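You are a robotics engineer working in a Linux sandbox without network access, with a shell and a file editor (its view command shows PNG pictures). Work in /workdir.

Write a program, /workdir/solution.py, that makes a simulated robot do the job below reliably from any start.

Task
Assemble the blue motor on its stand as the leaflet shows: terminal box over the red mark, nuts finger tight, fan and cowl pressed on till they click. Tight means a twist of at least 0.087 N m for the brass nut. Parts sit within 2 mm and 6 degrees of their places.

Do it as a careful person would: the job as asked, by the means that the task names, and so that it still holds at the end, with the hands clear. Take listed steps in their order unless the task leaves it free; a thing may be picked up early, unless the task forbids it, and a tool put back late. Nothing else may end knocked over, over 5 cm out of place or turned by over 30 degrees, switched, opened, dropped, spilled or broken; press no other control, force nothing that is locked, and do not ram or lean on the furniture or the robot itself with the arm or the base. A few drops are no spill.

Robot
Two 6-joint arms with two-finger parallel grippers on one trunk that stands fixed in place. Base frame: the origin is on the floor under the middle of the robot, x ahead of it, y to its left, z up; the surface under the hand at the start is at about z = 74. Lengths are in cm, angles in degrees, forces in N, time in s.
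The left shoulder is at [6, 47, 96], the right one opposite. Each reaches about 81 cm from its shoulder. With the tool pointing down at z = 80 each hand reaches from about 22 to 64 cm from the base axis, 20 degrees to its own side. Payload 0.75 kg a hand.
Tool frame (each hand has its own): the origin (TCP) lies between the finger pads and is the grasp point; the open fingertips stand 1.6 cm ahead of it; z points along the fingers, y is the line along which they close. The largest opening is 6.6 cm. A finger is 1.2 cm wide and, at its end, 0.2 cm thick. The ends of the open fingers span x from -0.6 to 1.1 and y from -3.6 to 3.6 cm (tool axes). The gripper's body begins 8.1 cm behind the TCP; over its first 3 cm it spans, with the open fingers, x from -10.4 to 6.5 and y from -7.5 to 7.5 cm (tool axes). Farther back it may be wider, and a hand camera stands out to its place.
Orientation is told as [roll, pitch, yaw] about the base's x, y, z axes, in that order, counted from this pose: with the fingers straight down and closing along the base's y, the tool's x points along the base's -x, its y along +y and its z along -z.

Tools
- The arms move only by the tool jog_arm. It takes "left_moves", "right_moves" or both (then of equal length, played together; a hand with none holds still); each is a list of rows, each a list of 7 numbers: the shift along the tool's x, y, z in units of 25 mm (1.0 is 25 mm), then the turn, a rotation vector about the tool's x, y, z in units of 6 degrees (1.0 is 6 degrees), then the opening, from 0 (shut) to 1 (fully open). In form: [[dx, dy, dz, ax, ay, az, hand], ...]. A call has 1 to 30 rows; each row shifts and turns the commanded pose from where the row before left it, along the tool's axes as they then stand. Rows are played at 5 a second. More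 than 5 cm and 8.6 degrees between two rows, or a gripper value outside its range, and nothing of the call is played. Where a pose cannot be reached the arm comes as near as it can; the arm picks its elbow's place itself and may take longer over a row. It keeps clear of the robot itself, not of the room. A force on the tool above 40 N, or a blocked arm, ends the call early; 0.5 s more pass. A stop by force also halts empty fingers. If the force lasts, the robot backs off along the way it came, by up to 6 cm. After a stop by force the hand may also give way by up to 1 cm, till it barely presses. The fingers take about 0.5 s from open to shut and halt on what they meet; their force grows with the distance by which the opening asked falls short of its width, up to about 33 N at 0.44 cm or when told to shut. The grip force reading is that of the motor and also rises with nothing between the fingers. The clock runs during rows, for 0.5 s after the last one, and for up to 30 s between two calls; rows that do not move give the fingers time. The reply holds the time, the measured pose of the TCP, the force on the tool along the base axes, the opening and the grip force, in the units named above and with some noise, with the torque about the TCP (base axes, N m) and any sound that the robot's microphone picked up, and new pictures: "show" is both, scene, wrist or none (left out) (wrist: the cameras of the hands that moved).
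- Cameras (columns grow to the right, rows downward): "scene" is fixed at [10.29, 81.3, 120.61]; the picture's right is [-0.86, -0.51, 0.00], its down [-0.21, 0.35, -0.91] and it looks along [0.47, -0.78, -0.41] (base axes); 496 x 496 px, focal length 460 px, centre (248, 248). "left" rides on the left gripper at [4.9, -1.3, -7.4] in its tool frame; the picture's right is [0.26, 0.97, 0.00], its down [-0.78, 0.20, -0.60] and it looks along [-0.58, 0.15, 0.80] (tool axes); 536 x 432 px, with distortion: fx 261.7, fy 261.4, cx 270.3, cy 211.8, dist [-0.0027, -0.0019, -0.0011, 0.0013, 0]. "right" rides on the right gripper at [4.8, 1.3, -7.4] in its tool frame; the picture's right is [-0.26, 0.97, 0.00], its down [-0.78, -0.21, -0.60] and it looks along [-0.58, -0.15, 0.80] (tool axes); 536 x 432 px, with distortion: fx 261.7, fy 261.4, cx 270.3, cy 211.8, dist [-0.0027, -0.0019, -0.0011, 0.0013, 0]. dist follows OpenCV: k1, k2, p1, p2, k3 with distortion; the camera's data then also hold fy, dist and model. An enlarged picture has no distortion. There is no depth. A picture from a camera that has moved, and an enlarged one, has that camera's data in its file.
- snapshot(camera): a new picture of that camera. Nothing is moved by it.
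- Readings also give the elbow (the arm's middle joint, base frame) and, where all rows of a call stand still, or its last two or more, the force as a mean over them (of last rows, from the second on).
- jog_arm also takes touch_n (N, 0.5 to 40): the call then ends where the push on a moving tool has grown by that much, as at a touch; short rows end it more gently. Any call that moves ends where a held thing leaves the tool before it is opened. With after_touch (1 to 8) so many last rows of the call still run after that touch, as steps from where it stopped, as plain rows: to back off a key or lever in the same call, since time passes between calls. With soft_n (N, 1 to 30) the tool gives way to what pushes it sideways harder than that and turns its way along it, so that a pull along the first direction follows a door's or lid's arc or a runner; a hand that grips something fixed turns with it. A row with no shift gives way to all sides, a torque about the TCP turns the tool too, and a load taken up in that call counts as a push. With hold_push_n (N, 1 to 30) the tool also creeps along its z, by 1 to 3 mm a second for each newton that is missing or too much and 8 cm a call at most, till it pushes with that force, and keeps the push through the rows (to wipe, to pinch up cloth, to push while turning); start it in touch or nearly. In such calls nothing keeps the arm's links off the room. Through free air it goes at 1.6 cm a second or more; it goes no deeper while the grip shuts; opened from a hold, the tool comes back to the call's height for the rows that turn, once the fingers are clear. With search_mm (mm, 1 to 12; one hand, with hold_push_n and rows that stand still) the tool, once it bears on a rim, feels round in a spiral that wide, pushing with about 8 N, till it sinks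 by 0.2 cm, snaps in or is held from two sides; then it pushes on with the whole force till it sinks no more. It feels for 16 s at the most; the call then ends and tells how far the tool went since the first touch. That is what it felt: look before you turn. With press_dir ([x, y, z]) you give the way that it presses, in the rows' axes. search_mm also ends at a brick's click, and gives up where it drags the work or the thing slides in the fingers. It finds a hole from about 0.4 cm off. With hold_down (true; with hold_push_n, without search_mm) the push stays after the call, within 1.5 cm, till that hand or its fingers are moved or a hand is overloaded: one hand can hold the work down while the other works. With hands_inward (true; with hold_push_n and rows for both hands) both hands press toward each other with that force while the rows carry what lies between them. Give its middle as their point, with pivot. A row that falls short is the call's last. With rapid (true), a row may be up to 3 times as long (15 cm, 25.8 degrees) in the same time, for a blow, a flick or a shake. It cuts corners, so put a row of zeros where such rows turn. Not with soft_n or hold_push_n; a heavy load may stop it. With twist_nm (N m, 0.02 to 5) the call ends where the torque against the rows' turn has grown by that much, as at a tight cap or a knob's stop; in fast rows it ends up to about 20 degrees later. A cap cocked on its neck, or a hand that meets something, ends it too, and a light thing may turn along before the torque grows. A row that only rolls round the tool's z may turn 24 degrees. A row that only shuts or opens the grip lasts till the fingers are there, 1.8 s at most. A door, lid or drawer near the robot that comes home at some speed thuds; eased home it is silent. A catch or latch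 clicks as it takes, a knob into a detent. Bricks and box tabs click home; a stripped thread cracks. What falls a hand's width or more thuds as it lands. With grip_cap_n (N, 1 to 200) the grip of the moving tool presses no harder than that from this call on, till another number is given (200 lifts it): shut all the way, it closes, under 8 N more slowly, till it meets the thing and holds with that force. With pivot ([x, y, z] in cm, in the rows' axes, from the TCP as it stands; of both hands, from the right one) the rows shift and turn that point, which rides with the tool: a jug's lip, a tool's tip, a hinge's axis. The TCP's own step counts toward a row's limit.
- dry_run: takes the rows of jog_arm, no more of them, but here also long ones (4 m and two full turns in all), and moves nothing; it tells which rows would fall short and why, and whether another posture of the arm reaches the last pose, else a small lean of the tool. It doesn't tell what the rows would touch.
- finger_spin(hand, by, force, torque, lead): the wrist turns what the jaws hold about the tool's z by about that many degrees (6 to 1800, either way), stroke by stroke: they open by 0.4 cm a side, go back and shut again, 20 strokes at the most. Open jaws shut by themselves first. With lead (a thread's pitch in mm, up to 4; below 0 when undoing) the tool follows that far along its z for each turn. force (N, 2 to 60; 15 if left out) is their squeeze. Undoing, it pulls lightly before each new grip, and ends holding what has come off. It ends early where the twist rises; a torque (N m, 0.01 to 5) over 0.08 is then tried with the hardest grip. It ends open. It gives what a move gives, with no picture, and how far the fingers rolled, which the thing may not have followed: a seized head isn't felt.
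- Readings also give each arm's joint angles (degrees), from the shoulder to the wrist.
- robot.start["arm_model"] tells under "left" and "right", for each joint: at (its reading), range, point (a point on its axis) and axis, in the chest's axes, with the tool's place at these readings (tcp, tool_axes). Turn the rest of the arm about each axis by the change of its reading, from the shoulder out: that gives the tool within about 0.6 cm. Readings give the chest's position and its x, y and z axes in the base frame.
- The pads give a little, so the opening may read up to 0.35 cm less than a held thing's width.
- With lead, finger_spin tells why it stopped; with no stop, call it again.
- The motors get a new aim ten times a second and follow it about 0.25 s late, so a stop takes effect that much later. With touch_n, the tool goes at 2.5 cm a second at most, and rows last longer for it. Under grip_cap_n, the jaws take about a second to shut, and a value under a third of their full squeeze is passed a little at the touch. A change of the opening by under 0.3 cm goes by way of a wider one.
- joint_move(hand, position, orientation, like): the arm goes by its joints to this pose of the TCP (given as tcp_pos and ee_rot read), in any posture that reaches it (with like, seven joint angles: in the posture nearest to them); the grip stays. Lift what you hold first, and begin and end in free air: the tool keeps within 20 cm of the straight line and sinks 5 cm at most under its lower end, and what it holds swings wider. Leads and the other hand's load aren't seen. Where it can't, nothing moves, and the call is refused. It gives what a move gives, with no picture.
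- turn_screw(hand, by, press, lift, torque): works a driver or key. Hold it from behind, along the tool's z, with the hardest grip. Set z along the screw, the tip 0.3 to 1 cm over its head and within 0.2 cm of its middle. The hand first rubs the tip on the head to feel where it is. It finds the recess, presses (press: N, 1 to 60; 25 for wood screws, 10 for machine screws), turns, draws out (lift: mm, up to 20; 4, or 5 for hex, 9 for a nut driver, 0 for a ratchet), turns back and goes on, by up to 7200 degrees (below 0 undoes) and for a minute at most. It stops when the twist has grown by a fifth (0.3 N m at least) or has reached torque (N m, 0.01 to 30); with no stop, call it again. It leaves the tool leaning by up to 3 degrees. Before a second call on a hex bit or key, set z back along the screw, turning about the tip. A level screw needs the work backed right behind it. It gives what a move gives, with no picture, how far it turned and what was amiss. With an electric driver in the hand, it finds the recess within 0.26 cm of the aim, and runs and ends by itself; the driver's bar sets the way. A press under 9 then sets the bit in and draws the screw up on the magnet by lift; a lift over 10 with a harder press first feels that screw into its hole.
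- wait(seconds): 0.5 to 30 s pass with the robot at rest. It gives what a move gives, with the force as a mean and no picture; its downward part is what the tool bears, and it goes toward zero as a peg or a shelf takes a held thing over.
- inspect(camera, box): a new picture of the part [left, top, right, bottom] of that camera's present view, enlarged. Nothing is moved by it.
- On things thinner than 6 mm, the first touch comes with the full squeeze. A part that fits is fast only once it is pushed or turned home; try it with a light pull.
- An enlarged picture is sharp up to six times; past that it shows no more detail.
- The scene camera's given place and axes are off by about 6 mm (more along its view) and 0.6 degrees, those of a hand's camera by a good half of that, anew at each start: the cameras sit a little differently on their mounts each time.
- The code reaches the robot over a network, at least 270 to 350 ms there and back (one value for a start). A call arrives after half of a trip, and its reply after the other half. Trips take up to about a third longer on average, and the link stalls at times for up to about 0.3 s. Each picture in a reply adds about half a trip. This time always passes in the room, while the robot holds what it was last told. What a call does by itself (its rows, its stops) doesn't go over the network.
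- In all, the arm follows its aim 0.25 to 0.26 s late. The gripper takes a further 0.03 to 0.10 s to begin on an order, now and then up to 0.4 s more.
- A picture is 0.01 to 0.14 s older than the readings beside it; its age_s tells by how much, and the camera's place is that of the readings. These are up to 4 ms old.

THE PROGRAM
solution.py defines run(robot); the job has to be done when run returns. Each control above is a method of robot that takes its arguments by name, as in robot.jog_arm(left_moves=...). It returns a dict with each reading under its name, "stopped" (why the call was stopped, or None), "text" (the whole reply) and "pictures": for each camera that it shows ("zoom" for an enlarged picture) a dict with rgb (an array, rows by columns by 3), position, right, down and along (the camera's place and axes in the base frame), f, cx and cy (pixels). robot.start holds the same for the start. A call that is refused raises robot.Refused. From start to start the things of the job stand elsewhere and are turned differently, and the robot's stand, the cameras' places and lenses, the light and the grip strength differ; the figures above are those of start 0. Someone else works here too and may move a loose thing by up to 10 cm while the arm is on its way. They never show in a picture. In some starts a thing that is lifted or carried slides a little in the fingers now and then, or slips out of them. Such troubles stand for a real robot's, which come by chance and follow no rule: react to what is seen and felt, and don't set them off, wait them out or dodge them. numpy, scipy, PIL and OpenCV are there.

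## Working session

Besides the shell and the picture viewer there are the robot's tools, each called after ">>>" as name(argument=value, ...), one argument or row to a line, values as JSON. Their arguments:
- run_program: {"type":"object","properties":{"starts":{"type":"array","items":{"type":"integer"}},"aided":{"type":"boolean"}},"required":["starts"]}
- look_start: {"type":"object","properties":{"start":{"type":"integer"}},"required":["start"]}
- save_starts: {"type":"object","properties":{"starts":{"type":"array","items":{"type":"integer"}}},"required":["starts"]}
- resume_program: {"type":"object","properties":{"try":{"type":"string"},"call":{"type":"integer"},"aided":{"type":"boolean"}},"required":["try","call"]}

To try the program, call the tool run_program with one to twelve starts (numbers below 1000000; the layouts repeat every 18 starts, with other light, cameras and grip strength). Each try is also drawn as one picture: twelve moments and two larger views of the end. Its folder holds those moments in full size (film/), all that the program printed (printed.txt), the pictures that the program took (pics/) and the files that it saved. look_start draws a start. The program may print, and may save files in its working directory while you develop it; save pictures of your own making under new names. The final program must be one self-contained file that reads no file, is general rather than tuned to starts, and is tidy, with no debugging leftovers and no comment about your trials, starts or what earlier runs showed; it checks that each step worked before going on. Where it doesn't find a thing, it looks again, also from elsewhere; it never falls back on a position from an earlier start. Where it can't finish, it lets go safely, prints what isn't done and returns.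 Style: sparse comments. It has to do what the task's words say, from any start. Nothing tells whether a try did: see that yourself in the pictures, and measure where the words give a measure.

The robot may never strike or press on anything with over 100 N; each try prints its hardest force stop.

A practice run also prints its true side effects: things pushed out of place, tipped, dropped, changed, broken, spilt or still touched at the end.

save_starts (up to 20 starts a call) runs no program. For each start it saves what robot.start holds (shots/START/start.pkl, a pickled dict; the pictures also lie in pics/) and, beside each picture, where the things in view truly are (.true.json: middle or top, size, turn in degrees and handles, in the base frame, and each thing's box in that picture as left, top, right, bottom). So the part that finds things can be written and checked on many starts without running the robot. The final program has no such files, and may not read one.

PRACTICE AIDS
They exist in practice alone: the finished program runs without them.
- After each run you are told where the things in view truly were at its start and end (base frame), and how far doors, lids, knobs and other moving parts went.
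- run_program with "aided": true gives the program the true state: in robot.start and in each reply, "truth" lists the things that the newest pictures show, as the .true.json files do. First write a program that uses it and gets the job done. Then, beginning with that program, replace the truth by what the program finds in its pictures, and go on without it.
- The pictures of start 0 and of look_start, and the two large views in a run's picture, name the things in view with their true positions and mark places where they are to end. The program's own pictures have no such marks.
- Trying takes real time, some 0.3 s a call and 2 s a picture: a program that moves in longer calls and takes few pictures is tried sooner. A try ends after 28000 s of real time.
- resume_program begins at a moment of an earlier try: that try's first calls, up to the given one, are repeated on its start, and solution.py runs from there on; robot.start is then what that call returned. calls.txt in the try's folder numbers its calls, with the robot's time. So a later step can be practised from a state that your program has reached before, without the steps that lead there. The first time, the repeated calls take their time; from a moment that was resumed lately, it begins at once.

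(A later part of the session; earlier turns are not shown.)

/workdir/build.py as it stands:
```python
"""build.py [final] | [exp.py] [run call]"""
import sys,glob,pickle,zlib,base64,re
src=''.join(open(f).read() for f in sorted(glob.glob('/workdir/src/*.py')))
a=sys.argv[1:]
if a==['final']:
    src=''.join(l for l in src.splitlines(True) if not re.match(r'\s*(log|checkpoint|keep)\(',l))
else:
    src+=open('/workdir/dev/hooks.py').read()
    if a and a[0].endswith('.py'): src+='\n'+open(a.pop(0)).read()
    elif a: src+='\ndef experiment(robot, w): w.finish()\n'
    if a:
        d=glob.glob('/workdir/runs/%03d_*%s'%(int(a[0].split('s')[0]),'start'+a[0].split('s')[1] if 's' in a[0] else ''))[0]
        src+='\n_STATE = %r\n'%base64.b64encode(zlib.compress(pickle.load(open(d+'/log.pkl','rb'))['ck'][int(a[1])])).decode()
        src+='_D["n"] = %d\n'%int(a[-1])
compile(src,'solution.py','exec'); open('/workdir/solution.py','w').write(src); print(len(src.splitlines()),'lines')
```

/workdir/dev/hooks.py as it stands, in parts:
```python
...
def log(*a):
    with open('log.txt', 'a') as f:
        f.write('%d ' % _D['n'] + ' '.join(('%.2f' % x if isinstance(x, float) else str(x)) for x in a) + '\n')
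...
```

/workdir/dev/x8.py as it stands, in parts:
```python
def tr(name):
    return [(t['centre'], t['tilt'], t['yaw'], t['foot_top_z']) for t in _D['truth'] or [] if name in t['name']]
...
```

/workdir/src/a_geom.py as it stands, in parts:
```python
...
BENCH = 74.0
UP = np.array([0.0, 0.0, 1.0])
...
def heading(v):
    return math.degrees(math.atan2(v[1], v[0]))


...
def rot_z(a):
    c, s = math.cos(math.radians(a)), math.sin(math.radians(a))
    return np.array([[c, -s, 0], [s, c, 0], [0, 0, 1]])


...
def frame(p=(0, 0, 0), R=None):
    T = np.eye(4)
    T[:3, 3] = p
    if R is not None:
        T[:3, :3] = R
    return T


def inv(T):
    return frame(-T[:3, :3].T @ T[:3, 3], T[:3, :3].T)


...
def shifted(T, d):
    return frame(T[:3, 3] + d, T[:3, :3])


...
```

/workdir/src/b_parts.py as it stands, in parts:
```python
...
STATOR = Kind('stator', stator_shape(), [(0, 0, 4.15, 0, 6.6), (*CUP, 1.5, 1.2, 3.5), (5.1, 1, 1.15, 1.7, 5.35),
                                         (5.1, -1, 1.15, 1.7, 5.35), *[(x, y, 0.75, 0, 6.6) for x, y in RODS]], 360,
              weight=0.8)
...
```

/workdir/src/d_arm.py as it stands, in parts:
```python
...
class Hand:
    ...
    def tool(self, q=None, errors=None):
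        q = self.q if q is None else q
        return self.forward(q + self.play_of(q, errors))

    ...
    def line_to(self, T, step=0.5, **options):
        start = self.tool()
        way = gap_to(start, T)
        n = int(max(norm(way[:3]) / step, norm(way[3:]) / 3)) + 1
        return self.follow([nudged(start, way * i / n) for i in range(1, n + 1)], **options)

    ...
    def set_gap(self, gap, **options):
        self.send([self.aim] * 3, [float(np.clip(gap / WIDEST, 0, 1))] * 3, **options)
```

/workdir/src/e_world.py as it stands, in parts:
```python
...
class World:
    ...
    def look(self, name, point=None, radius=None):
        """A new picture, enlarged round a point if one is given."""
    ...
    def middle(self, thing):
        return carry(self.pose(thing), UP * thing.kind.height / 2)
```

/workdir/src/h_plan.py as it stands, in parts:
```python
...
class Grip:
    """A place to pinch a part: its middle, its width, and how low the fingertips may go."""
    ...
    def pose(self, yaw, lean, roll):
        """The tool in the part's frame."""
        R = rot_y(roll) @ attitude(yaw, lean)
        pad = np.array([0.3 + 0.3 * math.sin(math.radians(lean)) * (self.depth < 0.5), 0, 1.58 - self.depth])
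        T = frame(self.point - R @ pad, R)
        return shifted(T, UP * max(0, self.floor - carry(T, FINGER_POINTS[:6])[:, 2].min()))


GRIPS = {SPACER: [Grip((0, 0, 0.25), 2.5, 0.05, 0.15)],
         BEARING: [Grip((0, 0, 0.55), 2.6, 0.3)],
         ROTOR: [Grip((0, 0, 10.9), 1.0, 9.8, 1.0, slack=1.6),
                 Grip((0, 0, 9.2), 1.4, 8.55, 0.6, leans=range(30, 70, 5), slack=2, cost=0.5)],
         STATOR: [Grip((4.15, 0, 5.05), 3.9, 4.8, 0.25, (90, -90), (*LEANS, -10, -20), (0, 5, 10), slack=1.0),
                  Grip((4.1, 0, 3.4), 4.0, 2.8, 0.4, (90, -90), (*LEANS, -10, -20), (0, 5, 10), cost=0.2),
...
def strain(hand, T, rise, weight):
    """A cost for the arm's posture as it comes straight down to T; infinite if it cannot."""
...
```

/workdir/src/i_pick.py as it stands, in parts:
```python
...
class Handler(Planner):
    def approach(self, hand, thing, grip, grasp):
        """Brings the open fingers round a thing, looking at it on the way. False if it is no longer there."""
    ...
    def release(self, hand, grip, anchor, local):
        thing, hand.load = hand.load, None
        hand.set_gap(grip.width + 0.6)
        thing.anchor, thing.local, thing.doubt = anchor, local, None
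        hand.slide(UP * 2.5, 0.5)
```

>>> resume_program(
  try="026_start4",
  call=165,
  aided=true,
)

```text
start 4: the program ran to its end; ended at 399 s after 51 calls; force stops 0; side effects: none; picture: runs/035_start4/film.png
truly, at the start (base frame, cm): rotor middle [45.7, 30.3, 80.7], turned -137.0 degrees; spacer ring middle [32.2, 43.7, 75.9], turned -78.0 degrees; ball bearing middle [33.0, 37.7, 75.4], turned -78.0 degrees; ball bearing middle [34.2, 31.8, 75.4], turned -78.0 degrees; stator middle [45.7, -6.6, 77.3], turned 56.0 degrees; end shield middle [28.5, 10.2, 75.1], turned -34.0 degrees; run capacitor middle [28.4, -4.9, 76.6], turned 180.0 degrees; tie rod washer middle [35.7, 45.6, 76.0], turned -78.0 degrees; tie rod washer middle [36.7, 40.9, 76.0], turned -78.0 degrees; tie rod washer middle [37.6, 36.2, 76.0], turned -78.0 degrees; tie rod washer middle [38.6, 31.5, 76.0], turned -78.0 degrees; cooling fan middle [51.1, 41.8, 75.0], turned -102.0 degrees; fan cowl middle [54.4, -25.3, 76.1], turned -66.0 degrees; brass nut middle [27.9, 44.0, 75.5], turned -78.0 degrees; brass nut middle [28.8, 39.3, 75.5], turned -61.0 degrees; brass nut middle [29.8, 34.6, 75.5], turned -44.0 degrees
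truly, at the end (base frame, cm): rotor middle [44.6, 12.9, 81.5], turned -152.0 degrees; ball bearing middle [33.0, 37.7, 75.4], turned -78.0 degrees; ball bearing middle [44.6, 13.0, 78.9], turned -93.0 degrees; stator middle [45.4, -6.7, 77.3], turned 60.0 degrees; end shield middle [28.5, 10.2, 75.1], turned -34.0 degrees; run capacitor middle [28.4, -4.9, 76.6], turned 180.0 degrees; tie rod washer middle [35.7, 45.6, 76.0], turned -78.0 degrees; tie rod washer middle [36.7, 40.9, 76.0], turned -78.0 degrees; tie rod washer middle [37.6, 36.2, 76.0], turned -78.0 degrees; tie rod washer middle [38.6, 31.5, 76.0], turned -78.0 degrees; cooling fan middle [51.1, 41.8, 75.0], turned -102.0 degrees; fan cowl middle [54.4, -25.3, 76.1], turned -66.0 degrees; brass nut middle [27.9, 44.0, 75.5], turned -78.0 degrees; brass nut middle [28.8, 39.3, 75.5], turned -61.0 degrees; brass nut middle [29.8, 34.6, 75.5], turned -44.0 degrees; brass nut middle [30.7, 29.9, 75.5], turned -27.0 degrees
```

```bash
cd /workdir && grep -E "TAKE|UP|LATER|gap|!|END|Trouble|Error" $(ls -d runs/* | tail -1)/log.txt | cut -c1-170 | head -52
```

```text
176 TAKE 0 0 True
178 gap 4.32 for 4.10
189 TAKE 0 35 True
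191 gap 4.41 for 4.10
194 TAKE none 180
216 TAKE 270 0 False
216 TAKE none 90
216 END real 62 cpu 1 clock 399.10
```

```bash
cd /workdir && cat dev/steps.py > dev/x8.py; cat >> dev/x8.py <<'E'
def experiment(robot, w):
    for h in w.hands.values(): h.drift = 99; h.strength = 120
    h = w.hands['right']; st = next(t for t in w.things if t.kind is STATOR)
    def flat(): T = w.pose(st); return frame([*T[:2, 3], BENCH], rot_z(heading(T[:, 0])))
    T = h.tool(); h.line_to(shifted(T, UP * 2)); T = shifted(T, [5, 6, 0]); h.line_to(shifted(T, UP * 2)); h.line_to(shifted(T, -UP * 0.7))
    w.release(h, GRIPS[STATOR][0], 'bench', flat())
    for a, out, zin, roll, lean in ((0, 6.1, 4.85, 10, 0), (0, 6.1, 4.3, 8, 0), (0, 6.1, 3.6, 3, 0), (0, 6.1, 4.2, 8, 22), (180, 4.3, 3.6, 3, 0), (270, 4.3, 4.3, 8, 0), (90, 4.6, 2.8, 2, 0), (0, 6.1, 4.8, 0, 0)):
        z = zin - 0.0087 * roll * (out - 2.1)
        grip = Grip([(out + 2.1) / 2 - 0.1, 0, z + .25], out - 1.9, z, 0.25, (90, -90), (lean,), (roll,), slack=1.2)
        grip.point = rot_z(a) @ grip.point; grip.grasps = [frame(R=rot_z(a)) @ shifted(g, g[:3, 2] * [0, 1, 0] * 0.7 * (5.3 - zin)) for g in grip.grasps]
        grasp = min(grip.grasps, key=lambda g: strain(h, w.pose(st) @ g, 2, 0))
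        if strain(h, w.pose(st) @ grasp, 2, 0) == math.inf: log('TAKE none', a); continue
        ok = w.approach(h, st, grip, grasp) or w.approach(h, st, grip, grasp); log('TAKE', a, zin, roll, lean, ok)
        if not ok: continue
        home = flat(); T0 = h.tool()
        for cap in (200, 20, 15, 11):
            h.set_gap(grip.gap, grip_cap_n=cap); h.set_gap(0); h.load = st; st.anchor, st.local = 'right', inv(grasp); g0 = h.gap
            f = robot.wait(seconds=.5)['right_finger_force']
            why = h.line_to(shifted(h.tool(), UP * 1.3), 0.2); w.look('right', w.middle(st), 9); log('UP', cap, f, g0, h.gap, tr('stator'))
            bad = tr('stator')[0][3][0] < 74.1
            h.line_to(shifted(T0, (0.7 if why else -0.5) * UP))
            if bad: break
        w.release(h, grip, 'bench', home)
E
python build.py dev/x8.py 31 191
```

```text
1606 lines
```

>>> resume_program(
  try="031_start4",
  call=191,
  aided=true,
)

```text
start 4: the program ran to its end; ended at 795 s after 247 calls; force stops 1, the hardest at 40 N; side effects: none; picture: runs/036_start4/film.png
truly, at the start (base frame, cm): rotor middle [45.7, 30.3, 80.7], turned -137.0 degrees; spacer ring middle [32.2, 43.7, 75.9], turned -78.0 degrees; ball bearing middle [33.0, 37.7, 75.4], turned -78.0 degrees; ball bearing middle [34.2, 31.8, 75.4], turned -78.0 degrees; stator middle [45.7, -6.6, 77.3], turned 56.0 degrees; end shield middle [28.5, 10.2, 75.1], turned -34.0 degrees; run capacitor middle [28.4, -4.9, 76.6], turned 180.0 degrees; tie rod washer middle [35.7, 45.6, 76.0], turned -78.0 degrees; tie rod washer middle [36.7, 40.9, 76.0], turned -78.0 degrees; tie rod washer middle [37.6, 36.2, 76.0], turned -78.0 degrees; tie rod washer middle [38.6, 31.5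, 76.0], turned -78.0 degrees; cooling fan middle [51.1, 41.8, 75.0], turned -102.0 degrees; fan cowl middle [54.4, -25.3, 76.1], turned -66.0 degrees; brass nut middle [27.9, 44.0, 75.5], turned -78.0 degrees; brass nut middle [28.8, 39.3, 75.5], turned -61.0 degrees; brass nut middle [29.8, 34.6, 75.5], turned -44.0 degrees
truly, at the end (base frame, cm): rotor middle [44.6, 12.9, 81.5], turned -152.0 degrees; ball bearing middle [33.0, 37.7, 75.4], turned -78.0 degrees; ball bearing middle [44.6, 13.0, 78.9], turned -93.0 degrees; stator middle [41.7, -9.1, 77.3], turned 56.0 degrees; end shield middle [28.5, 10.2, 75.1], turned -34.0 degrees; run capacitor middle [28.4, -4.9, 76.6], turned 180.0 degrees; tie rod washer middle [35.7, 45.6, 76.0], turned -78.0 degrees; tie rod washer middle [36.7, 40.9, 76.0], turned -78.0 degrees; tie rod washer middle [37.6, 36.2, 76.0], turned -78.0 degrees; tie rod washer middle [38.6, 31.5, 76.0], turned -78.0 degrees; cooling fan middle [51.1, 41.8, 75.0], turned -102.0 degrees; fan cowl middle [54.4, -25.3, 76.1], turned -66.0 degrees; brass nut middle [27.9, 44.0, 75.5], turned -78.0 degrees; brass nut middle [28.8, 39.3, 75.5], turned -61.0 degrees; brass nut middle [29.8, 34.6, 75.5], turned -44.0 degrees; brass nut middle [30.7, 29.9, 75.5], turned -27.0 degrees
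```

```bash
cd /workdir && grep -E "TAKE|UP|LATER|gap|!|END|Trouble|Error" $(ls -d runs/* | tail -1)/log.txt | cut -c1-120 | head -62
```

```text
211 TAKE 0 4.85 10 0 True
216 UP 200 32.90 4.08 4.08 [([40.0, -10.7, 78.3], 0, 56.0, [74.9, 81.6])]
222 UP 20 19.20 4.10 4.12 [([40.5, -10.5, 77.8], 6, 56.0, [74.0, 81.7])]
233 TAKE 0 4.30 8 0 True
238 UP 200 33.20 4.13 4.13 [([40.7, -10.4, 78.3], 0, 54.0, [75.0, 81.6])]
244 UP 20 19.80 4.19 4.16 [([40.9, -10.3, 78.2], 3, 54.0, [74.6, 81.8])]
250 UP 15 12.50 4.19 4.16 [([41.1, -10.3, 77.8], 6, 55.0, [74.0, 81.6])]
261 TAKE 0 3.60 3 0 True
266 UP 200 33.40 4.15 4.15 [([41.2, -10.2, 78.3], 0, 53.0, [75.0, 81.6])]
272 UP 20 20.30 4.16 4.16 [([41.3, -10.3, 78.3], 0, 53.0, [75.0, 81.7])]
278 UP 15 12.50 4.19 4.19 [([41.4, -10.1, 78.4], 2, 52.0, [74.8, 82.0])]
284 UP 11 9.70 4.19 4.30 [([41.3, -10.1, 77.9], 7, 53.0, [74.0, 81.8])]
307 TAKE 0 4.20 8 22 True
312 UP 200 32.70 4.13 4.07 [([41.3, -10.4, 78.4], 1, 52.0, [75.1, 81.8])]
318 UP 20 20.20 4.10 4.08 [([40.9, -10.8, 78.2], 1, 53.0, [74.8, 81.6])]
324 UP 15 12.80 4.13 4.11 [([41.4, -10.2, 78.4], 3, 51.0, [74.8, 81.9])]
330 UP 11 9.60 4.08 4.16 [([41.5, -10.5, 77.9], 6, 49.0, [74.0, 81.7])]
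348 TAKE 180 3.60 3 0 True
353 UP 200 32.90 2.08 2.08 [([42.2, -10.0, 78.6], 0, 50.0, [75.3, 82.0])]
359 UP 20 19.90 2.11 2.18 [([42.1, -9.8, 77.8], 8, 51.0, [73.8, 81.7])]
372 TAKE 270 4.30 8 0 True
377 UP 200 32.60 2.07 2.07 [([41.3, -9.8, 78.0], 6, 55.0, [74.0, 82.1])]
388 TAKE 90 2.80 2 0 True
393 UP 200 32.80 2.67 2.67 [([42.1, -8.9, 78.6], 0, 56.0, [75.2, 82.0])]
399 UP 20 18.40 2.68 2.68 [([42.2, -8.8, 78.6], 2, 56.0, [75.2, 82.1])]
405 UP 15 12.90 2.72 2.72 [([41.8, -8.7, 78.1], 8, 54.0, [73.9, 82.3])]
418 TAKE 0 4.80 0 0 True
423 UP 200 33.40 3.91 3.91 [([41.5, -8.9, 78.3], 0, 56.0, [75.0, 81.7])]
429 UP 20 20.20 4.11 3.96 [([41.6, -8.7, 78.0], 4, 56.0, [74.3, 81.6])]
435 UP 15 12.50 3.95 3.96 [([41.9, -8.8, 78.0], 8, 56.0, [74.0, 81.9])]
436   ! jog_arm stops so far: 1, the hardest at 40 N / stopped in row 5 (right hand): the force on the tool passed its l
437   ! jog_arm stops so far: 1, the hardest at 40 N
438   ! jog_arm stops so far: 1, the hardest at 40 N
438 END real 306 cpu 4 clock 795.10
```

```bash
cd /workdir
python - <<'E'
p='/workdir/dev/x8.py'; s=open(p).read()
a=s.index("    T = h.tool(); h.line_to(shifted(T, UP * 2))"); b=s.index("        z = zin")
s=s[:a]+"    for a, out, zin, roll, lean in ((0, 6.1, 4.2, 8, 32), (0, 6.1, 4.2, 8, 42), (0, 6.1, 4.25, 8, 52), (0, 6.1, 3.9, 7, 12)):\n"+s[b:]
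s=s.replace("(200, 20, 15, 11)","(200, 20, 15)").replace("f = robot.wait(seconds=.5)['right_finger_force']","f = 0")
open(p,'w').write(s)
E
python build.py dev/x8.py 26 165
```

```text
1604 lines
```

>>> resume_program(
  try="026_start4",
  call=165,
  aided=true,
)

```text
start 4: the program ran to its end; ended at 452 s after 84 calls; force stops 0; side effects: mo stator is still touched; picture: runs/037_start4/film.png
truly, at the start (base frame, cm): rotor middle [45.7, 30.3, 80.7], turned -137.0 degrees; spacer ring middle [32.2, 43.7, 75.9], turned -78.0 degrees; ball bearing middle [33.0, 37.7, 75.4], turned -78.0 degrees; ball bearing middle [34.2, 31.8, 75.4], turned -78.0 degrees; stator middle [45.7, -6.6, 77.3], turned 56.0 degrees; end shield middle [28.5, 10.2, 75.1], turned -34.0 degrees; run capacitor middle [28.4, -4.9, 76.6], turned 180.0 degrees; tie rod washer middle [35.7, 45.6, 76.0], turned -78.0 degrees; tie rod washer middle [36.7, 40.9, 76.0], turned -78.0 degrees; tie rod washer middle [37.6, 36.2, 76.0], turned -78.0 degrees; tie rod washer middle [38.6, 31.5, 76.0], turned -78.0 degrees; cooling fan middle [51.1, 41.8, 75.0], turned -102.0 degrees; fan cowl middle [54.4, -25.3, 76.1], turned -66.0 degrees; brass nut middle [27.9, 44.0, 75.5], turned -78.0 degrees; brass nut middle [28.8, 39.3, 75.5], turned -61.0 degrees; brass nut middle [29.8, 34.6, 75.5], turned -44.0 degrees
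truly, at the end (base frame, cm): rotor middle [44.6, 12.9, 81.5], turned -152.0 degrees; ball bearing middle [33.0, 37.7, 75.4], turned -78.0 degrees; ball bearing middle [44.6, 13.0, 78.9], turned -93.0 degrees; stator middle [47.9, -6.0, 77.3], turned 49.0 degrees; end shield middle [28.5, 10.2, 75.1], turned -34.0 degrees; run capacitor middle [28.4, -4.9, 76.6], turned 180.0 degrees; tie rod washer middle [35.7, 45.6, 76.0], turned -78.0 degrees; tie rod washer middle [36.7, 40.9, 76.0], turned -78.0 degrees; tie rod washer middle [37.6, 36.2, 76.0], turned -78.0 degrees; tie rod washer middle [38.6, 31.5, 76.0], turned -78.0 degrees; cooling fan middle [51.1, 41.8, 75.0], turned -102.0 degrees; fan cowl middle [54.4, -25.3, 76.1], turned -66.0 degrees; brass nut middle [27.9, 44.0, 75.5], turned -78.0 degrees; brass nut middle [28.8, 39.3, 75.5], turned -61.0 degrees; brass nut middle [29.8, 34.6, 75.5], turned -44.0 degrees; brass nut middle [30.7, 29.9, 75.5], turned -27.0 degrees
```

```bash
cd /workdir && grep -E "TAKE|UP|LATER|gap|!|END|Trouble|Error" $(ls -d runs/* | tail -1)/log.txt | cut -c1-120 | head -62
```

```text
175 TAKE 0 4.20 8 32 True
179 UP 200 0 4.13 4.13 [([46.3, -6.1, 78.2], 1, 55.0, [74.7, 81.6])]
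184 UP 20 0 4.15 4.12 [([46.4, -6.0, 78.0], 2, 56.0, [74.5, 81.5])]
189 UP 15 0 4.29 4.10 [([46.6, -6.0, 78.2], 1, 57.0, [74.8, 81.6])]
207 TAKE 0 4.20 8 42 True
211 UP 200 0 4.21 4.17 [([47.0, -5.9, 78.0], 3, 55.0, [74.3, 81.7])]
216 UP 20 0 4.13 4.12 [([47.6, -5.9, 78.2], 1, 55.0, [74.8, 81.6])]
221 UP 15 0 4.13 4.19 [([47.8, -5.7, 77.9], 5, 54.0, [74.0, 81.9])]
224 TAKE none 0
237 TAKE 0 3.90 7 12 True
241 UP 200 0 4.22 4.22 [([47.4, -6.0, 78.1], 0, 52.0, [74.7, 81.4])]
246 UP 20 0 4.29 4.24 [([48.0, -5.8, 77.9], 6, 49.0, [74.0, 81.8])]
249 END real 94 cpu 2 clock 451.20
```

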